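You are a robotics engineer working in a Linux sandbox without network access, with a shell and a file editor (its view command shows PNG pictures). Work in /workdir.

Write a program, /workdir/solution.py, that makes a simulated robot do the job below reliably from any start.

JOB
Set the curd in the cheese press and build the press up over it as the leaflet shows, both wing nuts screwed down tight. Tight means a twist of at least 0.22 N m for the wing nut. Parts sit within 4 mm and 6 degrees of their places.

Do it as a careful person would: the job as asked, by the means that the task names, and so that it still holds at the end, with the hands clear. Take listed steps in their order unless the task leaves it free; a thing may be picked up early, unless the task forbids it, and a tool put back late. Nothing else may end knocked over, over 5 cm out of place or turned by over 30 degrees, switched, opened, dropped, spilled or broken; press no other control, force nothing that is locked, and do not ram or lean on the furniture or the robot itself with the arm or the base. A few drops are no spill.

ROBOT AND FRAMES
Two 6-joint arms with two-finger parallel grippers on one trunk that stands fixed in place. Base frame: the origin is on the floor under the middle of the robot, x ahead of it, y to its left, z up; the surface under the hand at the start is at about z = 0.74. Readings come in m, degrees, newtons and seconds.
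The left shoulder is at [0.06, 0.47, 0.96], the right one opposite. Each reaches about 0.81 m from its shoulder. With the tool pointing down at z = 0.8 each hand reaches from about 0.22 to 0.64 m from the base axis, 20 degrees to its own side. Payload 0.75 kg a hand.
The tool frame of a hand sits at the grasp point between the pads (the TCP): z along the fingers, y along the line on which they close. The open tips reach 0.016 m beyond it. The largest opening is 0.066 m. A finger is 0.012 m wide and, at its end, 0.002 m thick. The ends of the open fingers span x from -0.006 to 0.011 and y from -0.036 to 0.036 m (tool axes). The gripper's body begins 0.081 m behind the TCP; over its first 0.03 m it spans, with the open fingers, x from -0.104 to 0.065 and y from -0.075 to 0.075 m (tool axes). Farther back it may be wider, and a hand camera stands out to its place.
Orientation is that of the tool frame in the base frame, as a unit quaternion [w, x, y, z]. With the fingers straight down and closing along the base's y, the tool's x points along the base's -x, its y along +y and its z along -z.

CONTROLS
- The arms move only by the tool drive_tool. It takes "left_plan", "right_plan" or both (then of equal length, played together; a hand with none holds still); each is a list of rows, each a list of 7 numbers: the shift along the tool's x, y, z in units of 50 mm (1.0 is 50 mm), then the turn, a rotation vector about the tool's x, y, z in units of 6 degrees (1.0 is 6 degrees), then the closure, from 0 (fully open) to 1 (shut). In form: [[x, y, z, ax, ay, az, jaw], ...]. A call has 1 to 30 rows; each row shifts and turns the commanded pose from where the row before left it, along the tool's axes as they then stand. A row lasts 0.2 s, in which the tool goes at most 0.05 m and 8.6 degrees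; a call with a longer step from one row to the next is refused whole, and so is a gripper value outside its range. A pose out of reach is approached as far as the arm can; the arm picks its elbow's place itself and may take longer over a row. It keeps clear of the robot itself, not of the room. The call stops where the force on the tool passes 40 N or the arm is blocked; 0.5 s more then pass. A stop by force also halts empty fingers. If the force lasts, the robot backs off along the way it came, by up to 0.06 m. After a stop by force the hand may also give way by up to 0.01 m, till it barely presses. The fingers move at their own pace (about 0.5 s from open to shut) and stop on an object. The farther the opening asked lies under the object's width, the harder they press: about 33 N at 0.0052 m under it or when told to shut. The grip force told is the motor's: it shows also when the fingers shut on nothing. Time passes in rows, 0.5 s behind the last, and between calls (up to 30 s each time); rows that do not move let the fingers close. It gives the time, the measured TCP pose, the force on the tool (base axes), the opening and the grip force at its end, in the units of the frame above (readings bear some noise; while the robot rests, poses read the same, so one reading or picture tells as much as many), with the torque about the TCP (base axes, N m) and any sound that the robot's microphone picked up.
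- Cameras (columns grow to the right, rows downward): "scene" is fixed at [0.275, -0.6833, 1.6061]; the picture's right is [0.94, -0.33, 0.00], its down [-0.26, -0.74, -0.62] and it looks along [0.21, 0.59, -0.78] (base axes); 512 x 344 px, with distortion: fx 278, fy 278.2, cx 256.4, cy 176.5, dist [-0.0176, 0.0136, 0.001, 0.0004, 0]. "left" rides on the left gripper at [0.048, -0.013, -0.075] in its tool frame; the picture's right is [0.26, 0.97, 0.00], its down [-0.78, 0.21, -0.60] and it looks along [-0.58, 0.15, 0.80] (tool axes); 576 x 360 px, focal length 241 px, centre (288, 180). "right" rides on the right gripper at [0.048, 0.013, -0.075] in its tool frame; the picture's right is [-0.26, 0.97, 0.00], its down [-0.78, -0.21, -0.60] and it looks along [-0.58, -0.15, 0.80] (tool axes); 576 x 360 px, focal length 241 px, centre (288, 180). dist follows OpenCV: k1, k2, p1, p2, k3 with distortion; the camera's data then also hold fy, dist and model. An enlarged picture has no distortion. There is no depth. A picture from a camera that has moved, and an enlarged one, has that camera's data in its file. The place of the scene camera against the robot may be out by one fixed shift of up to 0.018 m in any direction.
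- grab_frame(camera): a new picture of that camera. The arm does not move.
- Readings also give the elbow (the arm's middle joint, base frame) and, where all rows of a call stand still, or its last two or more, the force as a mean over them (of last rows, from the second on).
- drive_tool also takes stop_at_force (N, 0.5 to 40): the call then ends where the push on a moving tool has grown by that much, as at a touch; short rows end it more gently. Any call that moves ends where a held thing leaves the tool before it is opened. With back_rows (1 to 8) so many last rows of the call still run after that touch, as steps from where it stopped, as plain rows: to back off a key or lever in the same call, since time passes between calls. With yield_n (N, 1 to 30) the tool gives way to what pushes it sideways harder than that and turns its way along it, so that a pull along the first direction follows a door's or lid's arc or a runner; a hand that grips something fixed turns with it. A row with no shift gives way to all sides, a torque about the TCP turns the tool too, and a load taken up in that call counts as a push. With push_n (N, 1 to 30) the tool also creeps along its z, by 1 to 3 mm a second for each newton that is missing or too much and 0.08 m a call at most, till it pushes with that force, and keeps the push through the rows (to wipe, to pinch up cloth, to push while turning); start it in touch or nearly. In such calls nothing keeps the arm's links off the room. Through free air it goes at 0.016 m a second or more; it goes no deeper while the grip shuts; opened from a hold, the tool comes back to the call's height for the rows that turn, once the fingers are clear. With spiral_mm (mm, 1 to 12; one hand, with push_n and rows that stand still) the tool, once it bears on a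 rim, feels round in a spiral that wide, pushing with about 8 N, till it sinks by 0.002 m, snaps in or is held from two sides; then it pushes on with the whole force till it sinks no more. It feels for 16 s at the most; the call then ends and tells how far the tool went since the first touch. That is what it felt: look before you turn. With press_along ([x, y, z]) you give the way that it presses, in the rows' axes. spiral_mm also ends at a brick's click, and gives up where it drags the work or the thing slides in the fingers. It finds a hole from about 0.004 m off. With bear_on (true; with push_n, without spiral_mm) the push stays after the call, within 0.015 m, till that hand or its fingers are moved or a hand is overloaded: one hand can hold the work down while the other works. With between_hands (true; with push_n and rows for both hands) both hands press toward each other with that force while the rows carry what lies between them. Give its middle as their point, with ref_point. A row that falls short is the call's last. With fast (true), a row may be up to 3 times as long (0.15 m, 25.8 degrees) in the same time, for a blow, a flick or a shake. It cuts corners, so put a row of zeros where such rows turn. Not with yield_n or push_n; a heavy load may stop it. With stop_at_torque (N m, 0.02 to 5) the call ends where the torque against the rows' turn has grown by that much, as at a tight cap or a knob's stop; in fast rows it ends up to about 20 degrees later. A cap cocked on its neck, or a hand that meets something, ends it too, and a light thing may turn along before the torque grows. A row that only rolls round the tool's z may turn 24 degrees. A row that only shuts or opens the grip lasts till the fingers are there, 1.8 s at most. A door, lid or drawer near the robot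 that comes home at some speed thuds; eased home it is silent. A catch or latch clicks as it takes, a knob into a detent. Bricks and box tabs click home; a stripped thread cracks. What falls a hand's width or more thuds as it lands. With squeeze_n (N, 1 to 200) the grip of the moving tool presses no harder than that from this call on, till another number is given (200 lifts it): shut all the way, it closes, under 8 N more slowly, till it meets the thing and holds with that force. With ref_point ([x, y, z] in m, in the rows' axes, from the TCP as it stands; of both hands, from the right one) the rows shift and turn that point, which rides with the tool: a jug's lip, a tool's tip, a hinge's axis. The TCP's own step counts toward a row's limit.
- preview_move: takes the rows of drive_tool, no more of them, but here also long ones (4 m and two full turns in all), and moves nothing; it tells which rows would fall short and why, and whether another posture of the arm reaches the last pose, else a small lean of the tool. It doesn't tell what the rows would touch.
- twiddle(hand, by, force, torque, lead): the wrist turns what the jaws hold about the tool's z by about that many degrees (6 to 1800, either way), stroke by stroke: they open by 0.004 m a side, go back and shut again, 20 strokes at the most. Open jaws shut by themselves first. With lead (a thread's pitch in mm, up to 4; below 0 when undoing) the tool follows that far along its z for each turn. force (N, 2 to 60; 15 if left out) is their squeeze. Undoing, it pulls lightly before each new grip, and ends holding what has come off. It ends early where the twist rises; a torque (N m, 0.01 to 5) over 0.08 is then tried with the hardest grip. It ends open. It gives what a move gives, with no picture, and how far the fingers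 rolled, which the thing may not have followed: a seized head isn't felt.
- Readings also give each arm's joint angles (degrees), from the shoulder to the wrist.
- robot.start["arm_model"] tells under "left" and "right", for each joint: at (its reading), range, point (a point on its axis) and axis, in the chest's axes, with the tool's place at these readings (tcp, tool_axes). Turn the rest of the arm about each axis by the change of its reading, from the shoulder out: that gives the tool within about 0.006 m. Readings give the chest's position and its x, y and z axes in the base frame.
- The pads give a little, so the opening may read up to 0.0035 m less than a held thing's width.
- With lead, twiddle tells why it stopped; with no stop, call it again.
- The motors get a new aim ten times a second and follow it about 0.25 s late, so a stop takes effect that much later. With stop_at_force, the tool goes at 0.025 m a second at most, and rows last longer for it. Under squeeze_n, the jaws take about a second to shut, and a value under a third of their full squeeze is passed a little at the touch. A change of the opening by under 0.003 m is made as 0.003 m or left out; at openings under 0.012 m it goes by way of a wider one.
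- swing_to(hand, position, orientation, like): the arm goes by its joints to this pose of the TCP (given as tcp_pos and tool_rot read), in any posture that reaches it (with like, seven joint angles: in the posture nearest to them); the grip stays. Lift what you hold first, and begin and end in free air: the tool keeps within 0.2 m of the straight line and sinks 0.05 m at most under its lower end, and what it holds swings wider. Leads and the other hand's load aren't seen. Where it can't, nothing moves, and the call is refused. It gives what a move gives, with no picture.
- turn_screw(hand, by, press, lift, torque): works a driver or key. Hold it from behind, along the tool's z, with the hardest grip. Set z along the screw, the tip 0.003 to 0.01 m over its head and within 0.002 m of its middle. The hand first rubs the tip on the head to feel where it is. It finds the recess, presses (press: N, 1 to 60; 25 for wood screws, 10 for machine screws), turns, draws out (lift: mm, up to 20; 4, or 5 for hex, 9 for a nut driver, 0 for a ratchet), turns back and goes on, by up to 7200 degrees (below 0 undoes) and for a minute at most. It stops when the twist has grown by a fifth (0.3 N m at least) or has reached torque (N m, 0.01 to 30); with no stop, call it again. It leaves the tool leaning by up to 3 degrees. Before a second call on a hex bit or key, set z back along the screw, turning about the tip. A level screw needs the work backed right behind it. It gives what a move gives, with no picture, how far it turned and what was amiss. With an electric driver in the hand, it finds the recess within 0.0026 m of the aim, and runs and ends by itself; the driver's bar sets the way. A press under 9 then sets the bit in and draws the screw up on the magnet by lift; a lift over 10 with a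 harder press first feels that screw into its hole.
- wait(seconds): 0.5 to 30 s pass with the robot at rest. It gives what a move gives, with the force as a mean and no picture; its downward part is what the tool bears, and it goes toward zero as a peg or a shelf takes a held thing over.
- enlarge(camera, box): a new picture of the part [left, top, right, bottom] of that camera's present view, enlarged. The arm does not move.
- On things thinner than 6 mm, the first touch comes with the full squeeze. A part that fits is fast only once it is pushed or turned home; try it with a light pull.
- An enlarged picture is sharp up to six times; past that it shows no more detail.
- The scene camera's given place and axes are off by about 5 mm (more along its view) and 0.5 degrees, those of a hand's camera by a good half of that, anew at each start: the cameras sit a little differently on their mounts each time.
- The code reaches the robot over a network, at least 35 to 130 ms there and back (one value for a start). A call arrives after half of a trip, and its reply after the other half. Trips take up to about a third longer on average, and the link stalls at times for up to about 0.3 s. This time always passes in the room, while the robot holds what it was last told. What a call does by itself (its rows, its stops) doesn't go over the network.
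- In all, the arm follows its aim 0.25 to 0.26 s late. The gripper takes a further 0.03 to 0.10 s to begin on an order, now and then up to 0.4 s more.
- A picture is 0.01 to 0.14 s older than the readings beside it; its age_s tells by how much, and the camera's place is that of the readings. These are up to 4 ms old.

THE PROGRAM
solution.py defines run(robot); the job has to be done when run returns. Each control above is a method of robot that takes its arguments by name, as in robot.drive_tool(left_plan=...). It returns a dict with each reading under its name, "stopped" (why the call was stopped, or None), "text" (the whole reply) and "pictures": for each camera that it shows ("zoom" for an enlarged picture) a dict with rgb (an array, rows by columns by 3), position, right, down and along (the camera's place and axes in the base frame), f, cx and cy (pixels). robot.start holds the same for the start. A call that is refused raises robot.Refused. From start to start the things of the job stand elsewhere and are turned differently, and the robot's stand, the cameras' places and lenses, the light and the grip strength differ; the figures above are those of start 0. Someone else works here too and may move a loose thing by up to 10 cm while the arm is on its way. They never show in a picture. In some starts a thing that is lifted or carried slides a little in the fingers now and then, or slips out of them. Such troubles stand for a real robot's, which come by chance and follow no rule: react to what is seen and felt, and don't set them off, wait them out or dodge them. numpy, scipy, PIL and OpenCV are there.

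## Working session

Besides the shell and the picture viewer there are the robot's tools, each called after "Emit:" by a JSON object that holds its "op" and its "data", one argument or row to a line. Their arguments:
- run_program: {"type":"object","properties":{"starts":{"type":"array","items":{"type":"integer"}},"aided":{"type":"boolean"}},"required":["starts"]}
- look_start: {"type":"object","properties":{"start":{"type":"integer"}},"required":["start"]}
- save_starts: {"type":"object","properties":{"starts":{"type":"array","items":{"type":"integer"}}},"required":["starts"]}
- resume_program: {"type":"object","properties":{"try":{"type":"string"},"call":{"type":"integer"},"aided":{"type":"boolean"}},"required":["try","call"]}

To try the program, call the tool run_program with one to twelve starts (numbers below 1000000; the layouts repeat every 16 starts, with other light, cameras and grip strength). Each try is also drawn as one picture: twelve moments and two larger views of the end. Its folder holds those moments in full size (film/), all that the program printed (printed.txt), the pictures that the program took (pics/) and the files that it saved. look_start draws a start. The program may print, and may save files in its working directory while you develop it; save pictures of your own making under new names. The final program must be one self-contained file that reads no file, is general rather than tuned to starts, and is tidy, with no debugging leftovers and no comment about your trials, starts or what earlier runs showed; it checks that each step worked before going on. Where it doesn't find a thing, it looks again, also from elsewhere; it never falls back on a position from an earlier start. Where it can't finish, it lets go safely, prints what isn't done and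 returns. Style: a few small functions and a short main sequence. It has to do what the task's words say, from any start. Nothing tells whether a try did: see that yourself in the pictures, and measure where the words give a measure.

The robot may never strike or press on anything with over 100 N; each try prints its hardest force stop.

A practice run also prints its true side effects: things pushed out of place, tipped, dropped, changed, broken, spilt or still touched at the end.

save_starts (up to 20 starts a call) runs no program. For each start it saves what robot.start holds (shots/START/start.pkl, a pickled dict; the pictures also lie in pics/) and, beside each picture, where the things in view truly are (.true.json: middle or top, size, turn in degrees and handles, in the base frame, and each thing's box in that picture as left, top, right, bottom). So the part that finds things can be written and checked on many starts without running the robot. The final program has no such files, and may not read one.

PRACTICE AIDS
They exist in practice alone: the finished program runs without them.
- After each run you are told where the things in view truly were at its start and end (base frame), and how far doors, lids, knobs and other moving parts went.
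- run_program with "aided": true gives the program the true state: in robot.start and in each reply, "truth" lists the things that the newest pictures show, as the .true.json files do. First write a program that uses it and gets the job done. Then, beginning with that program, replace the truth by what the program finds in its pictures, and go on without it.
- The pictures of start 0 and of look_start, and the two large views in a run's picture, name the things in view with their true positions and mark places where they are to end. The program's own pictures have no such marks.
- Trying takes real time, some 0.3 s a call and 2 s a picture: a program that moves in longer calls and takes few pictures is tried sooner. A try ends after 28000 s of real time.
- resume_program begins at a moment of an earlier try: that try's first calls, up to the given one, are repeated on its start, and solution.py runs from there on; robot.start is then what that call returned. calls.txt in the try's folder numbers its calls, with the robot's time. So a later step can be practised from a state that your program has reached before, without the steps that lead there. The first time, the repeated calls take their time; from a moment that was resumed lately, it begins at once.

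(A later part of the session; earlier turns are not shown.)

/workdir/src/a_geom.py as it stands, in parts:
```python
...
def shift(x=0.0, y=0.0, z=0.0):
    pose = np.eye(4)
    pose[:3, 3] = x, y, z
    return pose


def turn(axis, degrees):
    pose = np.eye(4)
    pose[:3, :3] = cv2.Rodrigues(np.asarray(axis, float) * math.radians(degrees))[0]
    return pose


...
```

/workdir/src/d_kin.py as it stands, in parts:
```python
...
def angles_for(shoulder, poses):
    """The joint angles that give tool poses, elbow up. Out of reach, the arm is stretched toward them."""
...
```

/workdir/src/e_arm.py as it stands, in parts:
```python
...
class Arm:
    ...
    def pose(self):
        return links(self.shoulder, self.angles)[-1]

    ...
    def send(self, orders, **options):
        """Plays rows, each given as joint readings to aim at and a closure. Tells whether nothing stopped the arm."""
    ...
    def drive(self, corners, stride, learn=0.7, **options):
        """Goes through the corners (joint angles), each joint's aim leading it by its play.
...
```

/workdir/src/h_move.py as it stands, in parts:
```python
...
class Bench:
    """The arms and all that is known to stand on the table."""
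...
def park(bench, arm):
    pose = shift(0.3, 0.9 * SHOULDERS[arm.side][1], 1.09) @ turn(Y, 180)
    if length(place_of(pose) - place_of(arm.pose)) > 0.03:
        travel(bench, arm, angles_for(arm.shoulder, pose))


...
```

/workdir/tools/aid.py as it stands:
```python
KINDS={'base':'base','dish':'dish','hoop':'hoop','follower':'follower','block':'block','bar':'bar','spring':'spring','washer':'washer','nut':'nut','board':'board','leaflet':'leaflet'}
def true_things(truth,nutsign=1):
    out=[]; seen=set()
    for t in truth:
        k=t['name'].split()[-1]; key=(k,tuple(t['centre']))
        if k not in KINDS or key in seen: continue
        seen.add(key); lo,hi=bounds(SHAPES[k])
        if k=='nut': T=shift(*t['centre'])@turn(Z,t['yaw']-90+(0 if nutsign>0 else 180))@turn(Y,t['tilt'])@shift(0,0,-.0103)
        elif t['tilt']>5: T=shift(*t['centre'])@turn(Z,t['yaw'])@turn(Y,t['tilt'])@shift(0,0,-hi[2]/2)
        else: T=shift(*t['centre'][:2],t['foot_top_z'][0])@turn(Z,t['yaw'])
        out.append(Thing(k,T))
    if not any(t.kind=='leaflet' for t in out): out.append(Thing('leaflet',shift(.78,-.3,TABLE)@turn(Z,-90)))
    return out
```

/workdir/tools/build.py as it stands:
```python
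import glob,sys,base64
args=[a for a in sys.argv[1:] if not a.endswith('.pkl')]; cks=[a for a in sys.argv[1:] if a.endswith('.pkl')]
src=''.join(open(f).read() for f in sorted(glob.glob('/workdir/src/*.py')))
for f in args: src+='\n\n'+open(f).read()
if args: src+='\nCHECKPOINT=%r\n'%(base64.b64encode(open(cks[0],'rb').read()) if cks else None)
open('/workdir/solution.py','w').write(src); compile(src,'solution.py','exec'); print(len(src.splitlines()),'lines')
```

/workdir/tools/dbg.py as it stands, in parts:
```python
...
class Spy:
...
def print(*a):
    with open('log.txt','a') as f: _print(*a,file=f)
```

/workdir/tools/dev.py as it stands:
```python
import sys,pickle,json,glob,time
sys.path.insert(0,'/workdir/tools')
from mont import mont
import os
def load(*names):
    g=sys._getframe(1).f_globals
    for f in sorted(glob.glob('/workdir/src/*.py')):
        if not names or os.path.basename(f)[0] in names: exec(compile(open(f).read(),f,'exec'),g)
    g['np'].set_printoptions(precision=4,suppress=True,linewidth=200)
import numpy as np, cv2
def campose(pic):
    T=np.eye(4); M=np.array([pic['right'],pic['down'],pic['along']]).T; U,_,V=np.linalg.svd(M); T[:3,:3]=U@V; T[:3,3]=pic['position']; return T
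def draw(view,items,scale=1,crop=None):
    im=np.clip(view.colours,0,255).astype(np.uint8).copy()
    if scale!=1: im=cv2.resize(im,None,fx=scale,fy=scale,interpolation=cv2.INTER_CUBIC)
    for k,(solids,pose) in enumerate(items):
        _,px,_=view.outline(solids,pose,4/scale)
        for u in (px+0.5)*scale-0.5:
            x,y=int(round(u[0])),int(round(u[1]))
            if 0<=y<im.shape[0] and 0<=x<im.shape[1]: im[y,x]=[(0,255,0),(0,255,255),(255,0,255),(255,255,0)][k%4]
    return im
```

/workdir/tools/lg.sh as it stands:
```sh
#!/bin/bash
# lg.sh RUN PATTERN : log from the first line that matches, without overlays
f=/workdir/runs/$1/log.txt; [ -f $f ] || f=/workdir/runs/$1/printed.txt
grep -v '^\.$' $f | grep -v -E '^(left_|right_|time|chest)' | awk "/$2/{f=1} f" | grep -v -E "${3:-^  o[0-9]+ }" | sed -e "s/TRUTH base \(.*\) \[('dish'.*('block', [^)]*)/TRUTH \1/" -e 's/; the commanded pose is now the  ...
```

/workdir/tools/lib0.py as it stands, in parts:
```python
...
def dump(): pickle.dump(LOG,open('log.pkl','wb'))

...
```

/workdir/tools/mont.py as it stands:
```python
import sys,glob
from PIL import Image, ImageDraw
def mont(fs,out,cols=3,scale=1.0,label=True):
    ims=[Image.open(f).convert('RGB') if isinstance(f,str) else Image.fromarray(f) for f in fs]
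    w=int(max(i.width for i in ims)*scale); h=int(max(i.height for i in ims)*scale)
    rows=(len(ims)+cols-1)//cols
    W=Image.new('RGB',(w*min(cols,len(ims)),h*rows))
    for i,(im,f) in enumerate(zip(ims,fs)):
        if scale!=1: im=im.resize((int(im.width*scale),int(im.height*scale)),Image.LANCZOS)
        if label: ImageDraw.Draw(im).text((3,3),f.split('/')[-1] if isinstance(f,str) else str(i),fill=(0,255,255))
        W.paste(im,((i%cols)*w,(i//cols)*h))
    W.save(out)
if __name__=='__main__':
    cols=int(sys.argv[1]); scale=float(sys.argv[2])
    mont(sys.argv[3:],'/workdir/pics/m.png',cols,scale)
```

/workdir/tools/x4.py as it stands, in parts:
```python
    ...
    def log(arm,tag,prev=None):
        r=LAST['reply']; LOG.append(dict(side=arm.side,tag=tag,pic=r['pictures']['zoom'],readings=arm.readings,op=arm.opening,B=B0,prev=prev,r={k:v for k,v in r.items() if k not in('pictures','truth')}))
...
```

Emit:
{"op": "run_program", "data": {
  "starts": [3,5,13,6],
  "aided": true
}}

```text
start 3: the program ran to its end; ended at 828 s after 578 calls; force stops 0; side effects: cheese bar1 is still touched; picture: runs/024_start3/film.png
truly, at the start (base frame, m): press base middle [0.393, 0.031, 0.857], turned -93.0 degrees; whey dish middle [0.28, 0.263, 0.752], turned -91.0 degrees; curd hoop middle [0.58, 0.236, 0.777], turned 161.0 degrees; round follower middle [0.522, 0.427, 0.756], turned 103.0 degrees; pusher block middle [0.325, 0.443, 0.762], turned 125.0 degrees; cross bar middle [0.269, -0.268, 0.749], turned -86.0 degrees; coil spring middle [0.579, -0.141, 0.76], turned -81.0 degrees; coil spring middle [0.232, 0.04, 0.76], turned 133.0 degrees; cross bar middle [0.351, -0.269, 0.749], turned -96.0 degrees; brass washer middle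 [0.487, -0.249, 0.757], turned -90.0 degrees; brass washer middle [0.487, -0.304, 0.757], turned -90.0 degrees; wing nut middle [0.529, -0.194, 0.748], turned 144.0 degrees; wing nut middle [0.568, -0.353, 0.748], turned 42.0 degrees; press parts board middle [0.463, -0.228, 0.751], turned -90.0 degrees; leaflet middle [0.73, -0.301, 0.873], turned -88.0 degrees
truly, at the end (base frame, m): press base middle [0.391, 0.033, 0.857], turned -95.0 degrees; whey dish middle [0.39, 0.032, 0.778], turned 41.0 degrees; curd hoop middle [0.391, 0.031, 0.807], turned 87.0 degrees; round follower middle [0.391, 0.031, 0.834], turned 56.0 degrees; pusher block middle [0.392, 0.03, 0.854], turned 89.0 degrees; cross bar middle [0.391, 0.034, 0.886], turned 85.0 degrees; coil spring middle [0.383, -0.061, 0.915], turned -60.0 degrees; coil spring middle [0.398, 0.127, 0.915], turned 151.0 degrees; cross bar middle [0.305, -0.422, 1.065], turned 1.0 degrees; brass washer middle [0.487, -0.249, 0.757], turned -90.0 degrees; brass washer middle [0.487, -0.304, 0.757], turned -90.0 degrees; wing nut middle [0.529, -0.194, 0.748], turned 144.0 degrees; wing nut middle [0.568, -0.353, 0.748], turned 42.0 degrees; press parts board middle [0.463, -0.228, 0.751], turned -90.0 degrees

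start 5: the program ran to its end; ended at 799 s after 449 calls; force stops 0; side effects: cheese bar1 is still touched; picture: runs/024_start5/film.png
truly, at the start (base frame, m): press base middle [0.424, 0.018, 0.857], turned -88.0 degrees; whey dish middle [0.303, 0.245, 0.752], turned -90.0 degrees; curd hoop middle [0.554, 0.229, 0.777], turned -97.0 degrees; round follower middle [0.508, 0.378, 0.756], turned 179.0 degrees; pusher block middle [0.303, 0.407, 0.762], turned -141.0 degrees; cross bar middle [0.249, -0.256, 0.749], turned 110.0 degrees; coil spring middle [0.24, 0.002, 0.76], turned 114.0 degrees; coil spring middle [0.551, -0.268, 0.76], turned 60.0 degrees; cross bar middle [0.353, -0.301, 0.749], turned -88.0 degrees; brass washer middle [0.49, -0.305, 0.757], turned -90.0 degrees; brass washer middle [0.49, -0.36, 0.757], turned -90.0 degrees; wing nut middle [0.512, -0.189, 0.756], turned -140.0 degrees; wing nut middle [0.549, -0.407, 0.748], turned -112.0 degrees; press parts board middle [0.465, -0.285, 0.751], turned -90.0 degrees; leaflet middle [0.711, -0.237, 0.873], turned -82.0 degrees
truly, at the end (base frame, m): press base middle [0.421, 0.018, 0.857], turned -86.0 degrees; whey dish middle [0.421, 0.017, 0.778], turned 31.0 degrees; curd hoop middle [0.422, 0.016, 0.807], turned -106.0 degrees; round follower middle [0.422, 0.016, 0.834], turned 138.0 degrees; pusher block middle [0.421, 0.016, 0.854], turned -57.0 degrees; cross bar middle [0.42, 0.018, 0.886], turned 93.0 degrees; coil spring middle [0.426, -0.077, 0.915], turned 93.0 degrees; coil spring middle [0.414, 0.113, 0.915], turned 61.0 degrees; cross bar middle [0.293, -0.424, 1.078], turned 179.0 degrees; wing nut middle [0.512, -0.189, 0.756], turned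 -140.0 degrees; wing nut middle [0.549, -0.407, 0.748], turned -112.0 degrees; press parts board middle [0.465, -0.285, 0.751], turned -90.0 degrees

start 13: the program ran to its end; ended at 846 s after 490 calls; force stops 0; side effects: none; picture: runs/024_start13/film.png
truly, at the start (base frame, m): press base middle [0.382, -0.022, 0.857], turned 92.0 degrees; whey dish middle [0.314, 0.249, 0.752], turned -97.0 degrees; curd hoop middle [0.643, 0.228, 0.777], turned 32.0 degrees; round follower middle [0.645, 0.44, 0.756], turned -75.0 degrees; pusher block middle [0.329, 0.476, 0.762], turned -19.0 degrees; cross bar middle [0.329, -0.331, 0.749], turned -79.0 degrees; coil spring middle [0.511, 0.032, 0.76], turned 87.0 degrees; coil spring middle [0.445, -0.331, 0.757], turned -43.0 degrees; cross bar middle [0.409, -0.3, 0.749], turned -92.0 degrees; brass washer middle [0.54, -0.305, 0.757], turned -90.0 degrees; brass washer middle [0.54, -0.36, 0.757], turned -90.0 degrees; wing nut middle [0.573, 0.04, 0.748], turned -146.0 degrees; press parts board middle [0.515, -0.285, 0.751], turned -90.0 degrees
truly, at the end (base frame, m): press base middle [0.382, -0.022, 0.857], turned 92.0 degrees; whey dish middle [0.382, -0.024, 0.778], turned 15.0 degrees; curd hoop middle [0.383, -0.027, 0.811], turned -42.0 degrees; round follower middle [0.383, -0.026, 0.837], turned -133.0 degrees; pusher block middle [0.382, -0.025, 0.858], turned 16.0 degrees; cross bar middle [0.382, -0.022, 0.889], turned 92.0 degrees; coil spring middle [0.378, 0.074, 0.912], turned 77.0 degrees; coil spring middle [0.445, -0.331, 0.757], turned -43.0 degrees; cross bar middle [0.409, -0.3, 0.749], turned -92.0 degrees; brass washer middle [0.54, -0.305, 0.757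], turned -90.0 degrees; brass washer middle [0.54, -0.36, 0.757], turned -90.0 degrees; wing nut middle [0.573, 0.04, 0.748], turned -146.0 degrees; wing nut middle [0.485, -0.402, 0.751], turned 120.0 degrees; press parts board middle [0.515, -0.285, 0.751], turned -90.0 degrees

start 6: the program ran to its end; ended at 374 s after 150 calls; force stops 0; side effects: cheese dish is still touched; picture: runs/024_start6/film.png
truly, at the start (base frame, m): press base middle [0.422, -0.016, 0.857], turned -88.0 degrees; whey dish middle [0.301, 0.243, 0.752], turned -82.0 degrees; curd hoop middle [0.521, 0.227, 0.777], turned -126.0 degrees; round follower middle [0.55, 0.373, 0.756], turned 162.0 degrees; pusher block middle [0.283, 0.508, 0.762], turned 166.0 degrees; cross bar middle [0.255, -0.059, 0.749], turned 113.0 degrees; coil spring middle [0.419, -0.379, 0.768], turned -97.0 degrees; cross bar middle [0.329, -0.317, 0.749], turned -79.0 degrees; brass washer middle [0.49, -0.305, 0.757], turned -90.0 degrees; brass washer middle [0.49, -0.36, 0.757], turned -90.0 degrees; wing nut middle [0.532, -0.43, 0.748], turned -46.0 degrees; wing nut middle [0.549, -0.254, 0.748], turned 102.0 degrees; press parts board middle [0.465, -0.285, 0.751], turned -90.0 degrees; leaflet middle [0.741, -0.27, 0.873], turned -87.0 degrees
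truly, at the end (base frame, m): press base middle [0.422, -0.016, 0.857], turned -88.0 degrees; whey dish middle [0.303, 0.359, 1.078], turned -45.0 degrees; curd hoop middle [0.521, 0.227, 0.777], turned -126.0 degrees; round follower middle [0.55, 0.373, 0.756], turned 162.0 degrees; pusher block middle [0.283, 0.508, 0.762], turned 166.0 degrees; cross bar middle [0.255, -0.059, 0.749], turned 113.0 degrees; coil spring middle [0.419, -0.379, 0.768], turned -97.0 degrees; cross bar middle [0.329, -0.317, 0.749], turned -79.0 degrees; brass washer middle [0.49, -0.305, 0.757], turned -90.0 degrees; brass washer middle [0.49, -0.36, 0.757], turned -90.0 degrees; wing nut middle [0.532, -0.43, 0.748], turned -46.0 degrees; wing nut middle [0.549, -0.254, 0.748], turned 102.0 degrees; press parts board middle [0.465, -0.285, 0.751], turned -90.0 degrees
```

```bash
cd /workdir; for s in 3 5 13 6; do echo == $s; tools/lg.sh 024_start$s calibrated | cut -c1-200 | head -120; done
```

```text
== 3
calibrated [10.31  1.35  0.    0.    0.    0.19] [68]
  examined [289.48 264.21 741.04] [-0.01 -0.01  1.  ]
dish left lean 0 [ 4. 68. 24.] final call 135
  opening 0.002
  sink 26 [ 0.09 -1.36  4.03 -1.37  0.05 -0.17] [ 1.4 -1.2  2.7] call 161
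  TRUTH base [0.393, 0.031, 0.857] -93.0 0 [('dish', [1.0, 0.0, 26.0], 0)]
  examined [589.42 237.87 741.89] [ 0.02 -0.    1.  ]
hoop left lean 0 [ 4. 47. 72.] final call 169
  opening 0.0027
  sink 30 [-0.59  0.79  1.31  0.24  0.02  0.03] [-12.8  12.9  -3.4] call 197
  TRUTH base [0.393, 0.031, 0.857] -93.0 0 [('dish', [1.0, 1.0, 26.0], 0), ('hoop', [-0.0, 1.0, 30.0], 0)]
  examined [531.8  428.46 740.81] [ 0. -0.  1.]
follower left lean 0 [ 4.  0. 32.] final call 205
  opening 0.0187
  sink 98 [ 0.58  0.13  1.35 -0.27 -0.07 -0.12] [-0.2 -1.1  2. ] call 224
  sink 88 [-0.04 -0.65  1.84 -0.    0.25 -0.01] [ 2.5 -1.4  3. ] call 226
  sink 78 [ 0.7  -1.55  1.32 -0.67 -0.31 -0.12] [ 4.5 -6.8  8.1] call 228
  TRUTH base [0.393, 0.031, 0.857] -93.0 0 [('dish', [1.0, 1.0, 26.0], 0), ('hoop', [-0.0, 1.0, 30.0], 0), ('follower', [1.0, 2.0, 78.0], 0)]
  examined [333.8  443.66 739.61] [-0. -0.  1.]
block left lean 0 [ 4.  0. 42.] final call 236
  opening 0.0421
  sink 103 [-1.01  1.16  3.57  4.05  4.52 -0.07] [ 10.9 -13.1   0.4] call 257
  sink 103 [-1.25  1.52  1.14  1.07  1.47 -0.07] [ 2.9 -2.   2.8] call 261
  sink 92 [-0.14  0.33  3.16  0.04  0.09  0.02] [ 11.  -11.9  -0.4] call 263
  TRUTH [0.393, 0.031, 0.857] -93.0 0]
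  examined [ 280.6  -269.25  739.72] [ 0.   -0.01  1.  ]
bar right lean 20 [32.  0. 19.] final call 272
  opening 0.0331
  sink 226 [-0.12 -0.17  1.69  0.5  -0.18 -0.17] [2.3 2.5 2.7] call 292
  sink 199 [ 0.2   0.39  1.31  0.02  0.01 -0.18] [0.5 2.4 3.6] call 299
  sink 183 [-0.02  0.48  1.04 -0.03  0.15  0.17] [-1.3  0.   2.6] call 301
  sink 168 [0.4  0.77 1.26 0.01 0.01 0.03] [-0.3  1.3  2.9] call 303
  sink 152 [ 0.36  0.46  1.34 -0.15 -0.02 -0.04] [1.4 2.5 3.7] call 305
  no room
  TRUTH [0.393, 0.031, 0.857] -93.0 0, ('bar', [-0.0, 1.0, 137.0], 0)]
  examined [ 590.69 -140.72  739.61] [0.01 0.02 1.  ]
spring right lean 20 [ 0.  0. 38.] final call 313
  opening 0.0156
  sink 227 [ 0.55  2.98  4.67  0.29 -0.37  0.  ] [ 4.7  4.8 10.7] call 331
  sink 199 [ 1.43 -0.16  5.03  0.89 -0.97  0.08] [ 6.3  3.8 11.4] call 341
  sink 199 [ 1.95  0.84  4.95  1.81 -1.51 -0.18] [4.2 0.2 8.3] call 351
  sink 199 [ 2.27  0.52  4.08  0.08 -0.57  0.34] [7.8 4.5 9.2] call 361
  sink 184 [ 0.49  0.58 18.74  0.22 -0.33  0.02] [ 0.5 -2.4 16.8] call 363
  TRUTH [0.393, 0.031, 0.857] -93.0 0, ('bar', [0.0, -0.0, 137.0], 0), ('spring', [96.0, 1.0, 206.0], 0)]
  examined [242.81  41.7  739.37] [-0.01 -0.01  1.  ]
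spring left lean 0 [ 4.  0. 37.] final call 372
  opening 0.0156
  sink 226 [ 2.5  -0.35  3.47  0.76  0.11 -0.02] [ 10.7 -11.2   4.1] call 396
  sink 199 [ 0.5   0.15  6.1  -0.95 -1.29 -0.  ] [ 4.1 -4.3 11.5] call 401
  sink 199 [-0.17  0.52  5.59  0.06  0.32  0.18] [ 5.1 -4.8 11.4] call 404
  sink 199 [-0.62  0.28  0.98 -0.11 -0.05 -0.18] [ 0.5 -0.4  3.3] call 409
  sink 184 [-0.35  0.14  2.19 -0.12  0.14 -0.2 ] [-0.5  1.1  5.9] call 411
  sink 170 [ 0.17 -0.07  2.84 -0.68 -0.2  -0.09] [-0.9  2.   6. ] call 413
  sink 155 [-0.48  0.82  0.89  0.01 -0.07 -0.01] [-4.   5.4  0.6] call 415
  TRUTH [0.393, 0.031, 0.857] -93.0 0, ('bar', [0.0, -0.0, 136.0], 0), ('spring', [96.0, 1.0, 206.0], 0), ('spring', [-96.0, -0.0, 154.0], 0)]
  examined [ 363.39 -268.27  741.31] [-0.    0.01  1.  ]
bar right lean 20 [-25.   0.  21.] final call 424
  opening 0.0331
  sink 226 [ 0.18  0.55 10.97  1.6  -0.79  0.31] [ 8.4 10.  10.1] call 447
  sink 226 [-0.7   0.87  9.13 -1.63 -0.55 -0.14] [ 8.8 13.2 11. ] call 457
  sink 226 [-0.82  1.39 10.17  1.06 -0.59 -0.11] [ 8.7 13.2  8.5] call 467
  sink 226 [-0.84  0.92 10.09  1.36 -0.65 -0.04] [10.7 19.8  8. ] call 477
  sink 226 [-1.06  1.15 10.25  1.79 -0.36 -0.03] [ 8.6 18.8  7.3] call 487
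  sink 226 [-0.86  0.83 10.65  2.26 -0.67  0.19] [ 9.2 19.4  8. ] call 497
  sink 226 [-0.35  0.59 10.58  3.21 -0.84  0.76] [ 8.  19.6  9. ] call 500
  sink 226 [ 0.03 -0.17  8.5  -2.18 -0.41  0.38] [12.2 19.2  7.5] call 503
  sink 226 [ 1.4  -3.42  7.62 -3.54 -0.35  0.86] [7.6 9.2 9.8] call 513
  sink 226 [ 2.15 -1.19  9.44  1.3  -0.35 -0.08] [6.1 4.9 8.4] call 523
  sink 226 [ 1.97  0.02  9.73  1.56 -0.68  0.24] [8.1 6.5 8.3] call 533
  sink 226 [-1.04  1.27  7.01 -2.46 -0.34 -0.9 ] [ 9.1 14.8  3.5] call 543
  sink 226 [ 1.05 -1.19  3.2  -2.07  0.11  0.87] [-1.2 -0.1  4.8] call 553
  sink 226 [ 0.73 -1.44  2.01 -3.   -0.15  0.17] [ 2.4 -0.6 10.6] call 563
  sink 226 [ 0.54  0.13  3.24 -2.16  0.18 -0.58] [2.7 4.9 6.8] call 567
  sink 226 [ 0.31  0.17  7.    0.22 -0.   -0.24] [0.9 0.  6.6] call 573
TROUBLE the bar did not go in
  TRUTH [0.391, 0.033, 0.857] -95.0 0, ('bar', [-1.0, -0.0, 137.0], 0), ('spring', [94.0, 0.0, 155.0], 0), ('spring', [-94.0, -1.0, 155.0], 0)]
[578] 752.1512348651886
== 5
calibrated [0.45 3.15 0.   0.   0.   0.55] [74]
  examined [301.56 247.6  742.21] [ 0. -0.  1.]
dish left lean 0 [ 4. 68. 24.] final call 141
  opening 0.002
  sink 26 [ 0.36 -0.03  2.93  1.61 -0.79 -0.  ] [ 1.5 -0.1  1. ] call 160
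  TRUTH base [0.424, 0.018, 0.857] -88.0 0 [('dish', [1.0, -0.0, 26.0], 0)]
  examined [553.23 232.76 740.87] [ 0. -0.  1.]
hoop left lean 0 [ 4. 47. 72.] final call 168
  opening 0.0032
  sink 30 [ 1.39 -1.95  1.57 -0.65 -1.27 -0.3 ] [ 1.6 -1.5  0.7] call 188
  TRUTH base [0.424, 0.018, 0.857] -88.0 0 [('dish', [1.0, -0.0, 26.0], 0), ('hoop', [2.0, -0.0, 30.0], 0)]
  examined [506.44 381.63 740.72] [0.   0.01 1.  ]
follower left lean 10 [ 2.  0. 32.] final call 196
TROUBLE the follower is not where it was
  refound follower [0.51 0.33 0.74] 8.537736462515939e-07
  examined [510.39 328.4  740.36] [0.01 0.01 1.  ]
follower left lean 10 [ 2.  0. 32.] final call 210
  opening 0.0186
  sink 98 [-0.09 -0.73  1.74 -0.09 -0.38  0.07] [ 0.6 -0.3  3.8] call 230
  sink 88 [-0.92  0.33 -0.86  0.28  0.26 -0.07] [-4.5  4.1  0.7] call 232
  sink 78 [ 1.94 -1.81  0.22 -1.89 -1.33 -0.02] [ 4.6 -7.5  5.4] call 234
  TRUTH base [0.424, 0.018, 0.857] -88.0 0 [('dish', [1.0, -0.0, 26.0], 0), ('hoop', [2.0, 1.0, 30.0], 0), ('follower', [2.0, 1.0, 78.0], 0)]
  examined [300.32 409.61 739.14] [0.   0.01 1.  ]
block left lean 10 [ 5.  0. 41.] final call 242
  opening 0.0426
  sink 103 [-0.84 -0.48  0.79  0.15  0.07 -0.01] [ 2.9 -1.4  2.3] call 260
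  sink 92 [ 0.08 -0.68  2.56  0.12 -0.06 -0.01] [ 5.2 -3.5  7.8] call 262
  TRUTH [0.424, 0.018, 0.857] -88.0 0]
  examined [ 251.05 -254.82  740.39] [0. 0. 1.]
bar right lean 30 [ 8.  0. 17.] final call 271
  opening 0.0331
  sink 226 [0.17 0.58 1.66 0.46 0.08 0.11] [1.2 1.  2.5] call 292
  sink 199 [ 0.33  0.85  0.67 -0.14 -0.35 -0.03] [ 0.2 -0.1  1.9] call 295
  sink 183 [-0.14 -0.14  0.77  0.23 -0.12 -0.22] [0.1 1.1 2.2] call 297
  sink 168 [-0.39 -0.08  0.07  0.01 -0.15 -0.23] [-2.1 -0.7  1.6] call 299
  no room
  TRUTH [0.424, 0.018, 0.857] -88.0 0, ('bar', [-0.0, -1.0, 137.0], 0)]
  examined [238.51   3.59 740.4 ] [0.01 0.04 1.  ]
spring right lean 10 [ 2.  0. 38.] final call 308
  opening 0.0165
  sink 227 [-0.49  0.12 -0.11  0.   -0.2  -0.03] [11.8 13.1  2.8] call 327
  sink 199 [ 0.34 -0.4   0.98 -0.12 -0.11  0.01] [1.7 0.2 3.8] call 330
  sink 184 [ 0.1   0.19 -1.4  -0.06 -0.26 -0.05] [2.7 2.5 3.3] call 332
  sink 170 [ 0.39  0.15  1.09  0.7  -1.02 -0.11] [-0.8  1.3  3.2] call 334
  sink 155 [ 0.47  0.27  0.12  0.87 -0.95 -0.28] [-3.3 -3.7  1.6] call 336
  TRUTH [0.424, 0.018, 0.857] -88.0 0, ('bar', [-0.0, -1.0, 137.0], 0), ('spring', [96.0, -0.0, 155.0], 0)]
  examined [ 554.7  -265.23  739.44] [ 0.   -0.02  1.  ]
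spring right lean 50 [-5.  0. 37.] final call 344
  opening 0.0151
  sink 226 [ 0.55  0.79  5.94  0.13 -0.32  0.12] [1.6 3.1 6.1] call 365
  sink 226 [ 3.31  2.08  7.64  0.9  -0.94 -0.3 ] [1.8 4.2 6.4] call 374
  sink 226 [ 1.71  1.36  7.19  1.2  -0.3  -0.38] [ 7.8 12.9  3. ] call 384
  sink 226 [ 0.56 -1.66  5.08 -2.03  0.8  -0.11] [ 9.  12.2  2.1] call 389
  sink 226 [ 0.95  0.49  6.21  0.64 -0.27  0.19] [0.8 4.6 4.1] call 394
  sink 226 [-0.86 -0.71  5.09 -1.95  1.1   0.1 ] [2.4 2.6 4. ] call 398
  sink 226 [ 2.09 -0.6   4.87  0.21 -0.33 -0.35] [-0.4 -1.3  4.1] call 402
  sink 199 [-0.09  1.25 16.73 -2.04  0.78 -0.  ] [ 6.9 14.4 17.2] call 412
  sink 199 [-7.02  1.49 -5.62 -2.63  0.99  0.8 ] [ 0.3 12.7  6.4] call 422
  no room
  TRUTH [0.421, 0.018, 0.857] -86.0 0, ('bar', [-0.0, -1.0, 137.0], 0), ('spring', [95.0, -2.0, 155.0], 0), ('spring', [-95.0, -0.0, 155.0], 0)]
  examined [ 355.92 -298.77  740.53] [ 0. -0.  1.]
bar right lean 30 [ 8.  0. 17.] final call 430
  opening 0.0331
TROUBLE the base is not where it was
  TRUTH [0.421, 0.018, 0.857] -86.0 0, ('bar', [-0.0, -1.0, 137.0], 0), ('spring', [95.0, -2.0, 155.0], 0), ('spring', [-95.0, -0.0, 155.0], 0)]
[449] 625.712167263031
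== 13
calibrated [3.43 2.77 0.   0.   0.   0.14] [69]
  examined [317.36 251.95 741.73] [0.01 0.   1.  ]
dish left lean 0 [ 4. 68. 24.] final call 136
  opening 0.002
  sink 26 [ 0.38 -1.66  4.21  0.09  0.34 -0.33] [-2.   2.9  8.5] call 159
  TRUTH base [0.382, -0.022, 0.857] 92.0 0 [('dish', [-1.0, 0.0, 26.0], 0)]
  examined [646.47 232.76 741.08] [ 0. -0.  1.]
hoop left lean 20 [ 1. 47. 73.] final call 167
  opening 0.0031
  sink 30 [ 1.04 -3.2   7.96 -1.9  -0.26  0.07] [ 3.8 -5.   8.6] call 186
  TRUTH base [0.382, -0.022, 0.857] 92.0 0 [('dish', [-2.0, 0.0, 26.0], 0), ('hoop', [-5.0, 0.0, 29.0], 4)]
  examined [647.75 445.52 741.28] [-0.    0.01  1.  ]
follower left lean 10 [ 2.  0. 32.] final call 194
  opening 0.0187
  sink 98 [-0.22 -0.44  0.57 -0.04  0.24 -0.1 ] [ 0.7 -2.8  3.3] call 213
  sink 88 [-0.44  0.78  0.96  1.77  0.98 -0.17] [ 2.5 -2.3  2.7] call 215
  sink 78 [ 1.29 -3.73  4.38 -3.93 -2.3  -0.2 ] [  7.2 -12.3   2.4] call 217
  TRUTH base [0.382, -0.022, 0.857] 92.0 0 [('dish', [-2.0, 0.0, 26.0], 0), ('hoop', [-5.0, -1.0, 29.0], 4), ('follower', [-4.0, -2.0, 77.0], 4)]
  examined [330.85 480.41 739.76] [-0.    0.01  1.  ]
block left lean 10 [ 2.  0. 43.] final call 225
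  opening 0.041
  sink 103 [-0.63  1.17  1.85  2.11  0.84 -0.11] [-0.1  0.8  2.4] call 244
  sink 92 [ 0.5  -0.76  7.17 -0.38 -0.04  0.15] [  7.8 -13.4   2.9] call 246
  TRUTH [0.382, -0.022, 0.857] 92.0 0]
  examined [ 333.37 -329.03  740.7 ] [ 0. -0.  1.]
bar right lean 10 [ 5.  0. 20.] final call 255
  opening 0.0331
  sink 227 [ 1.49 -0.12  7.65 -0.56 -0.6  -0.33] [ 5.3  7.4 12.6] call 280
  sink 227 [ 2.06  0.36  7.63 -0.51 -0.46 -0.3 ] [ 9.7 13.   4.8] call 288
  sink 227 [ 0.72  0.04  7.53 -0.61 -0.39 -0.17] [ 9.2 10.7  4.6] call 292
  sink 227 [ 0.53  0.13  7.69 -0.46 -0.68 -0.36] [ 9.1 13.3  5.3] call 295
  sink 227 [ 1.26 -0.04  7.9  -0.52 -0.46  0.01] [ 4.5  6.4 12.5] call 300
  sink 227 [-0.54  1.87  7.9  -0.36 -0.3  -0.06] [ 2.9  3.8 10.8] call 306
  sink 227 [ 0.58  1.89  7.93 -0.19 -0.45 -0.07] [ 3.7  7.9 11.3] call 316
  sink 227 [ 0.34  1.67  7.77 -0.22 -0.47 -0.15] [ 5.4  5.3 12. ] call 324
  sink 227 [ 2.68  0.23  7.9  -0.09 -0.53 -0.18] [ 5.5  5.9 11.6] call 331
  sink 227 [ 1.78  0.15  7.89  0.03 -0.31  0.02] [ 3.3  4.3 11.4] call 338
  sink 227 [-0.59  2.43  0.72 -0.36 -0.04  0.15] [1.7 4.7 2.4] call 348
  sink 199 [-0.21  1.69  1.93  0.25  0.1  -0.14] [1.6 2.1 2.5] call 352
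  sink 184 [ 1.06  0.44  1.38 -0.08  0.07  0.12] [0.9 0.3 3.9] call 354
  sink 168 [ 1.41  0.53  2.27 -0.01  0.21 -0.06] [1.2 0.6 3.7] call 356
  sink 153 [ 1.35  0.38  1.29 -0.1  -0.05 -0.22] [1.1 1.1 3.5] call 358
  no room
  TRUTH [0.382, -0.022, 0.857] 92.0 0, ('bar', [0.0, 0.0, 132.0], 4)]
  examined [515.26  35.03 739.84] [-0.01 -0.01  1.  ]
spring left lean 20 [ 0.  0. 38.] final call 367
  opening 0.0164
  sink 227 [ 1.87 -1.38  1.41 -0.58 -0.64  0.04] [ 2.3 -3.9  3.2] call 385
  sink 199 [ 0.7  -0.09 -1.02 -0.24 -0.28  0.09] [-0.2 -1.6  3.8] call 388
  sink 184 [-0.06 -0.2  -0.81  0.15  0.07 -0.07] [-0.6 -1.3  3.7] call 390
  sink 170 [-0.13 -0.3  -0.07  0.31 -0.01  0.01] [ 0.1 -1.2  4.2] call 392
  sink 155 [-0.26 -0.25 -1.08  0.13 -0.1   0.07] [ 0.2 -2.1  3.7] call 394
  TRUTH [0.382, -0.022, 0.857] 92.0 0, ('bar', [0.0, 0.0, 132.0], 4), ('spring', [96.0, 1.0, 152.0], 0)]
TROUBLE the spring is not where it was
  refound nut [ 0.48 -0.4   0.75] 71.0
TROUBLE the spring is not where it was
TROUBLE the spring is not where it was
TROUBLE the spring is not where it was
TROUBLE the spring is not where it was
TROUBLE the spring is not where it was
TROUBLE the spring is not where it was
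TROUBLE the spring is not where it was
  TRUTH [0.382, -0.022, 0.857] 92.0 0, ('bar', [0.0, 0.0, 132.0], 4), ('spring', [96.0, 1.0, 152.0], 0)]
[490] 615.890200138092
== 6
calibrated [0.31 1.47 0.   0.   0.   1.  ] [67]
  examined [299.5  243.37 741.87] [-0.    0.01  1.  ]
dish left lean 0 [ 4. 68. 24.] final call 135
  opening 0.002
TROUBLE the base is not where it was
  TRUTH base [0.422, -0.016, 0.857] -88.0 0 []
[150] 261.41709780693054
```

```bash
cd /workdir
tail -8 runs/024_start6/log.txt | cut -c1-200; grep -n -B6 "TROUBLE the base" runs/024_start5/log.txt | cut -c1-200; ls runs/024_start6 | tail -12; ls runs/024_start5 | tail -8
```

```text
  o10 dish match 0.70 step [-0.93  0.31  0.48 -0.09  0.06 -0.03]
  o11 dish match 0.65 step [-0.31 -0.03 -0.37  0.13 -0.02  0.04]
  opening 0.002
  o12 dish match 0.67 step [-0.04  0.41 -0.09  1.12 -0.28  0.04]
  o13 base match 0.07 step [ 2.27 -0.49  0.03  0.    0.   -0.04]
TROUBLE the base is not where it was
  TRUTH base [0.422, -0.016, 0.857] -88.0 0 []
[150] 261.41709780693054
140-bar right lean 30 [ 8.  0. 17.] final call 430
141-  o79 bar match 0.93 step [-0.04 -0.46  0.79  0.28 -0.04  0.1 ]
142-  o80 bar match 0.91 step [-0.13 -0.05  0.23 -0.01 -0.02 -0.14]
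143-  opening 0.0331
144-  o81 bar match 0.78 step [ 0.01 -0.05 -0.35 -0.3  -0.04  0.05]
145-  o82 base match 0.18 step [ 1.6   0.64  0.02  0.    0.   -0.03]
146:TROUBLE the base is not where it was
o006_nut.jpg
o007_nut.jpg
o008_nut.jpg
o009_dish.jpg
o010_dish.jpg
o011_dish.jpg
o012_dish.jpg
o013_base.jpg
pics
printed.txt
solution.py
survey.pkl
o079_bar.jpg
o080_bar.jpg
o081_bar.jpg
o082_base.jpg
pics
printed.txt
solution.py
survey.pkl
```

```bash
cd /workdir; python3 tools/mont.py 2 1 runs/024_start6/o012_dish.jpg runs/024_start6/o013_base.jpg runs/024_start5/o081_bar.jpg runs/024_start5/o082_base.jpg
```

```text
(no output)
```

View /workdir/pics/m.png

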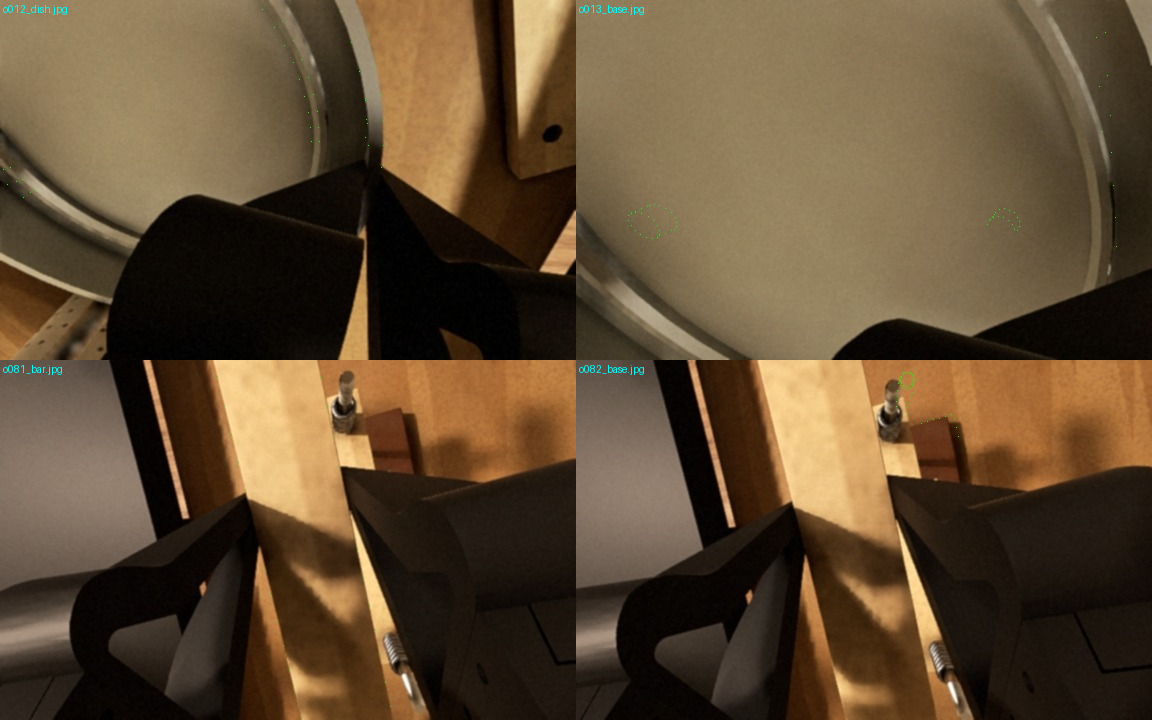

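```bash
cd /workdir; cat tools/x5.py tools/t11.py; ls runs | tr '\n' ' '; ls runs/016* runs/017* | head -30
```

```text
def run(robot):
    robot=Spy(robot); bench=Bench(robot); t0=time.time(); LOG=[]
    for arm in bench.arms:
        arm.drive([angles_for(arm.shoulder,shift(0,0,max(0,1.06-arm.pose[2,3]))@arm.pose)],.03); park(bench,arm)
    arm=bench.arms[1]; rng=np.random.default_rng(0)
    def log(tag,T):
        e=step_between(T,arm.pose)*U; LOG.append(dict(tag=tag,e=e,aim=arm.aim.copy(),q=arm.readings,want=angles_for(arm.shoulder,T),sag=arm.sag,ways=arm.ways)); return e
    for k,T0 in enumerate([shift(.4,-.1,1.04)@turn(Y,170),shift(.33,-.4,.9)@turn(Y,180),shift(.42,.02,1.06)@turn(Z,90)@turn(Y,135),shift(.42,.1,1.05)@turn(Z,50)@turn(Y,110)]):
        arm.drive(angles_for(arm.shoulder,np.array([shift(0,0,1.1-T0[2,3])@T0,T0])),.03)
        for rep in range(3):
            T=shift(*rng.uniform(-.01,.01,3))@T0
            for i in range(6): arm.glide([T],.006); log('settle%d'%i,T)
            for i,dz in enumerate((3,6,9,12,15,35)): D=shift(0,0,-dz*MM)@T; arm.glide([D],.004); log('down%d'%dz,D)
        arm.drive([angles_for(arm.shoulder,shift(0,0,1.1-T0[2,3])@T0)],.03)
    pickle.dump(LOG,open('log.pkl','wb')); print(time.time()-t0)
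from dev import *
np.set_printoptions(precision=2,suppress=True,linewidth=200)
L=[e for f in sys.argv[1:] for e in pickle.load(open(f+'/log.pkl','rb'))]
for tag in dict.fromkeys(e['tag'] for e in L):
    E=np.array([e['e'] for e in L if e['tag']==tag]); Q=np.array([e['q']-e['want'] for e in L if e['tag']==tag]); h=np.hypot(E[:,0],E[:,1]); print(tag,'rms',np.sqrt((E**2).mean(0)),'level med %.2f max %.2f'%(np.median(h),h.max()),'joint rms',np.sqrt((Q**2).mean(0)))
for e in L[12:36]: print(e['tag'],e['e'],e['q']-e['want'],e['ways'],e['sag'])
002_start0 003_start11 004_start11 005_start0 006_start0 007_start10 007_start5 007_start9 008_start3 009_start12 009_start2 009_start23 009_start5 010_start0 010_start5 011_start5 012_start15 012_start6 013_start10 013_start3 014_start10 014_start13 014_start3 015_start3 015_start6 016_start3 016_start6 017_start3 017_start6 018_start3 019_start13 019_start3 019_start5 020_start13 020_start3 020_start5 020_start6 021_start3 022_start3 023_start3 024_start13 024_start3 024_start5 024_start6 runs/016_start3:
calls.txt
film
film.png
log.pkl
pics
printed.txt
solution.py

runs/016_start6:
calls.txt
film
film.png
log.pkl
pics
printed.txt
solution.py

runs/017_start3:
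calls.txt
film
film.png
log.pkl
pics
printed.txt
solution.py

runs/017_start6:
calls.txt
film
```

```bash
cd /workdir; cat > tools/t12.py <<'E'
from dev import *
np.set_printoptions(precision=2,suppress=True,linewidth=200)
for f in sys.argv[1:]:
    L=pickle.load(open(f+'/log.pkl','rb'))
    for a in range(0,len(L),36):
        S=L[a:a+36]; q=np.array([e['q'] for e in S]); aim=np.array([e['aim'] for e in S]); dq=np.diff(q,axis=0); lead=(aim-q)[1:]
        print(f[-10:],q[0].round())
        for j in range(6):
            out=[]
            for s in(1,-1):
                m=s*dq[:,j]>.05
                out.append('%+d n=%2d %.2f sd %.2f'%(s,m.sum(),lead[m,j].mean() if m.any() else 0,lead[m,j].std() if m.any() else 0))
            print('   j%d'%j,' | '.join(out))
E
cd tools; python3 t12.py ../runs/017_start3 | head -28; python3 - <<'E'
import pickle,numpy as np
np.set_printoptions(precision=2,suppress=True,linewidth=200)
L=pickle.load(open('/workdir/runs/017_start3/log.pkl','rb'))
for a,b in zip(L[71:96],L[72:97]): print(b['tag'],'err',b['e'][:3],'dq',(b['q']-a['q'])[[0,1,2,4]],'lead',(b['aim']-b['q'])[[0,1,2,4]])
E
```

```text
017_start3 [50. 36. 51. -8. 87. 50.]
   j0 +1 n=11 0.09 sd 0.18 | -1 n=11 -0.42 sd 0.10
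   j1 +1 n=13 0.11 sd 0.53 | -1 n=13 -0.85 sd 0.54
   j2 +1 n=24 0.28 sd 0.42 | -1 n=10 -0.53 sd 0.56
   j3 +1 n=17 0.39 sd 0.14 | -1 n=14 0.35 sd 0.12
   j4 +1 n=11 -0.02 sd 0.34 | -1 n=21 -0.08 sd 0.22
   j5 +1 n=13 0.06 sd 0.21 | -1 n=11 -0.24 sd 0.19
017_start3 [ 15.   8. 117.   1.  55.  15.]
   j0 +1 n=14 0.43 sd 0.13 | -1 n=11 -0.13 sd 0.24
   j1 +1 n=21 0.56 sd 0.19 | -1 n= 7 -0.04 sd 0.40
   j2 +1 n=19 0.11 sd 0.33 | -1 n=13 -0.79 sd 0.37
   j3 +1 n=16 -0.47 sd 0.16 | -1 n=14 -0.58 sd 0.14
   j4 +1 n=12 0.55 sd 0.25 | -1 n=22 0.35 sd 0.30
   j5 +1 n=13 0.36 sd 0.32 | -1 n=12 0.13 sd 0.32
017_start3 [ 44.  40.  50.  35.  60. -55.]
   j0 +1 n=11 0.20 sd 0.10 | -1 n= 8 -0.44 sd 0.05
   j1 +1 n=12 0.14 sd 0.42 | -1 n=13 -0.98 sd 0.41
   j2 +1 n=22 0.13 sd 0.33 | -1 n= 9 -0.63 sd 0.32
   j3 +1 n=19 0.68 sd 0.17 | -1 n=11 0.58 sd 0.17
   j4 +1 n=12 0.14 sd 0.26 | -1 n=23 -0.01 sd 0.25
   j5 +1 n=11 0.06 sd 0.21 | -1 n=24 -0.26 sd 0.26
017_start3 [ 60.  42.  61. -54.  12.  57.]
   j0 +1 n= 9 0.14 sd 0.09 | -1 n= 8 -0.47 sd 0.11
   j1 +1 n=15 0.16 sd 0.09 | -1 n=10 -1.29 sd 0.48
   j2 +1 n=22 0.14 sd 0.21 | -1 n= 9 -0.43 sd 0.31
   j3 +1 n=13 1.60 sd 1.17 | -1 n=22 2.42 sd 1.02
   j4 +1 n=13 -0.40 sd 0.25 | -1 n=21 -0.49 sd 0.25
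   j5 +1 n=22 -1.82 sd 1.01 | -1 n=12 -1.00 sd 1.09
settle0 err [ 0.81 -0.45 -1.37] dq [ 27.99  31.84 -72.34  11.26] lead [ 0.33 -1.1   0.06 -0.1 ]
settle1 err [ 0.21  0.65 -0.57] dq [ 0.08 -0.16  0.32 -0.51] lead [ 0.25 -1.1  -0.01  0.17]
settle2 err [-0.99  0.75 -0.57] dq [ 0.02 -0.04  0.08  0.16] lead [-0.49 -1.11 -0.1   0.38]
settle3 err [-0.49 -0.75 -0.97] dq [-0.15  0.05 -0.14  0.46] lead [-0.41 -1.15 -0.64 -0.09]
settle4 err [ 1.11 -0.25  0.03] dq [-0.02 -0.1   0.14 -0.65] lead [ 0.3  -1.13 -0.06  0.02]
settle5 err [-0.49  0.75  0.23] dq [ 0.2  -0.   -0.09  0.1 ] lead [ 0.14 -1.13 -0.67  0.31]
down3 err [ 0.91 -0.45  3.33] dq [-0.25 -0.06  0.19 -0.1 ] lead [-0.36 -1.07  0.39 -0.22]
down6 err [ 0.11 -0.75 -3.17] dq [ 0.01  0.32  1.06 -0.48] lead [ 0.37  0.07  0.16 -0.37]
down9 err [0.01 0.05 0.03] dq [ 0.06 -0.21  0.51 -0.72] lead [ 0.38 -1.24  0.12 -0.25]
down12 err [-0.49  0.45  2.73] dq [ 0.16 -0.27  0.53 -0.67] lead [ 0.25 -0.97  0.06  0.  ]
down15 err [-0.19  1.15  2.03] dq [ 0.04  0.18  0.43 -0.55] lead [-0.52  0.49  0.09  0.3 ]
down35 err [1.51 0.95 0.33] dq [-0.22  1.01  2.34 -2.01] lead [-0.41 -0.01  0.92 -0.26]
settle0 err [-2.29 -0.11 -4.84] dq [ 0.92 -0.7  -7.09  6.18] lead [ 0.07 -1.21 -0.78  0.27]
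settle1 err [-0.29 -0.71 -0.94] dq [-0.21  0.12 -0.87  0.53] lead [-0.49  0.08 -0.47 -0.14]
settle2 err [ 1.21 -0.51 -0.14] dq [-0.03 -0.05  0.03 -0.43] lead [ 0.24 -1.31  0.21 -0.21]
settle3 err [-0.59 -0.01  0.86] dq [ 0.03 -0.26  0.45 -0.22] lead [ 0.28 -1.04 -0.21  0.29]
settle4 err [ 0.11 -0.31  0.26] dq [-0.    0.36 -0.72  0.67] lead [ 0.32  0.13 -0.44 -0.19]
settle5 err [1.31 0.69 0.56] dq [ 0.08  0.03 -0.02 -0.52] lead [ 0.29 -1.37  0.46 -0.18]
down3 err [-1.09  0.99 -0.34] dq [ 0.28 -0.47  1.5  -1.09] lead [ 0.01 -1.03 -0.19  0.51]
down6 err [-1.29 -1.41  0.56] dq [-0.34  0.19 -0.08  0.97] lead [-0.52  0.35  0.12 -0.19]
down9 err [1.91 0.69 0.66] dq [-0.01  0.22  0.49 -1.5 ] lead [0.19 0.18 0.32 0.09]
down12 err [-0.79 -0.01  0.36] dq [ 0.06 -0.23  0.92 -0.11] lead [ 0.16 -1.08  0.14 -0.05]
down15 err [-1.19  0.39 -1.64] dq [ 0.03 -0.06  1.13 -0.99] lead [ 0.14  0.42 -0.5   0.43]
down35 err [-0.59  0.29  2.06] dq [-0.    0.38  2.36 -2.03] lead [ 0.15  0.36  0.15 -0.19]
settle0 err [ 0.39 -0.47 -2.24] dq [-1.28  0.66 -8.4   6.89] lead [-0.52  0.41 -1.05  0.48]
```

```bash
cd /workdir; cat > tools/x9.py <<'E'
def run(robot):
    robot=Spy(robot); bench=Bench(robot); LOG=[]
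    for arm in bench.arms:
        arm.drive([angles_for(arm.shoulder,shift(0,0,max(0,1.06-arm.pose[2,3]))@arm.pose)],.03); park(bench,arm)
    arm=bench.arms[1]; T0=shift(.38,-.12,1.06)@turn(Y,165)
    arm.drive(angles_for(arm.shoulder,np.array([T0])),.03)
    def do(tag,d,rows=1):
        a=arm.aim; arm.send([(a+np.array(d)*(i+1)/rows,0.) for i in range(rows)]); LOG.append(dict(tag=tag,aim=arm.aim.copy(),q=arm.readings,raw=[arm.reply['right_'+k] for k in('tcp_pos','tool_rot','joint angles','force','torque')]))
    do('0',np.zeros(6))
    for j in(0,1,2,4):
        for s,n in((1,14),(-1,20),(1,6)):
            for i in range(n): do('j%d'%j,np.eye(6)[j]*s*.12)
    for i in range(6): do('rest',np.zeros(6))
    for rows in(1,6):
        for i in range(8): do('flip%d'%rows,np.array([1,2,1,0,1,0])*(-1)**i*1.2,rows)
    pickle.dump(LOG,open('log.pkl','wb'))
E
python3 tools/build.py tools/aid.py tools/dbg.py tools/x9.py
```

```text
1216 lines
```

Emit:
{"op": "run_program", "data": {
  "starts": [3],
  "aided": true
}}

```text
start 3: the program ran to its end; ended at 158 s after 188 calls; force stops 0; side effects: none; picture: runs/025_start3/film.png
truly, at the start (base frame, m): press base middle [0.393, 0.031, 0.857], turned -93.0 degrees; whey dish middle [0.28, 0.263, 0.752], turned -91.0 degrees; curd hoop middle [0.58, 0.236, 0.777], turned 161.0 degrees; round follower middle [0.522, 0.427, 0.756], turned 103.0 degrees; pusher block middle [0.325, 0.443, 0.762], turned 125.0 degrees; cross bar middle [0.269, -0.268, 0.749], turned -86.0 degrees; coil spring middle [0.579, -0.141, 0.76], turned -81.0 degrees; coil spring middle [0.232, 0.04, 0.76], turned 133.0 degrees; cross bar middle [0.351, -0.269, 0.749], turned -96.0 degrees; brass washer middle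 [0.487, -0.249, 0.757], turned -90.0 degrees; brass washer middle [0.487, -0.304, 0.757], turned -90.0 degrees; wing nut middle [0.529, -0.194, 0.748], turned 144.0 degrees; wing nut middle [0.568, -0.353, 0.748], turned 42.0 degrees; press parts board middle [0.463, -0.228, 0.751], turned -90.0 degrees; leaflet middle [0.73, -0.301, 0.873], turned -88.0 degrees
truly, at the end (base frame, m): press base middle [0.393, 0.031, 0.857], turned -93.0 degrees; whey dish middle [0.28, 0.263, 0.752], turned -91.0 degrees; curd hoop middle [0.58, 0.236, 0.777], turned 161.0 degrees; round follower middle [0.522, 0.427, 0.756], turned 103.0 degrees; pusher block middle [0.325, 0.443, 0.762], turned 125.0 degrees; cross bar middle [0.269, -0.268, 0.749], turned -86.0 degrees; coil spring middle [0.579, -0.141, 0.76], turned -81.0 degrees; coil spring middle [0.232, 0.04, 0.76], turned 133.0 degrees; cross bar middle [0.351, -0.269, 0.749], turned -96.0 degrees; brass washer middle [0.487, -0.249, 0.757], turned -90.0 degrees; brass washer middle [0.487, -0.304, 0.757], turned -90.0 degrees; wing nut middle [0.529, -0.194, 0.748], turned 144.0 degrees; wing nut middle [0.568, -0.353, 0.748], turned 42.0 degrees; press parts board middle [0.463, -0.228, 0.751], turned -90.0 degrees
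```

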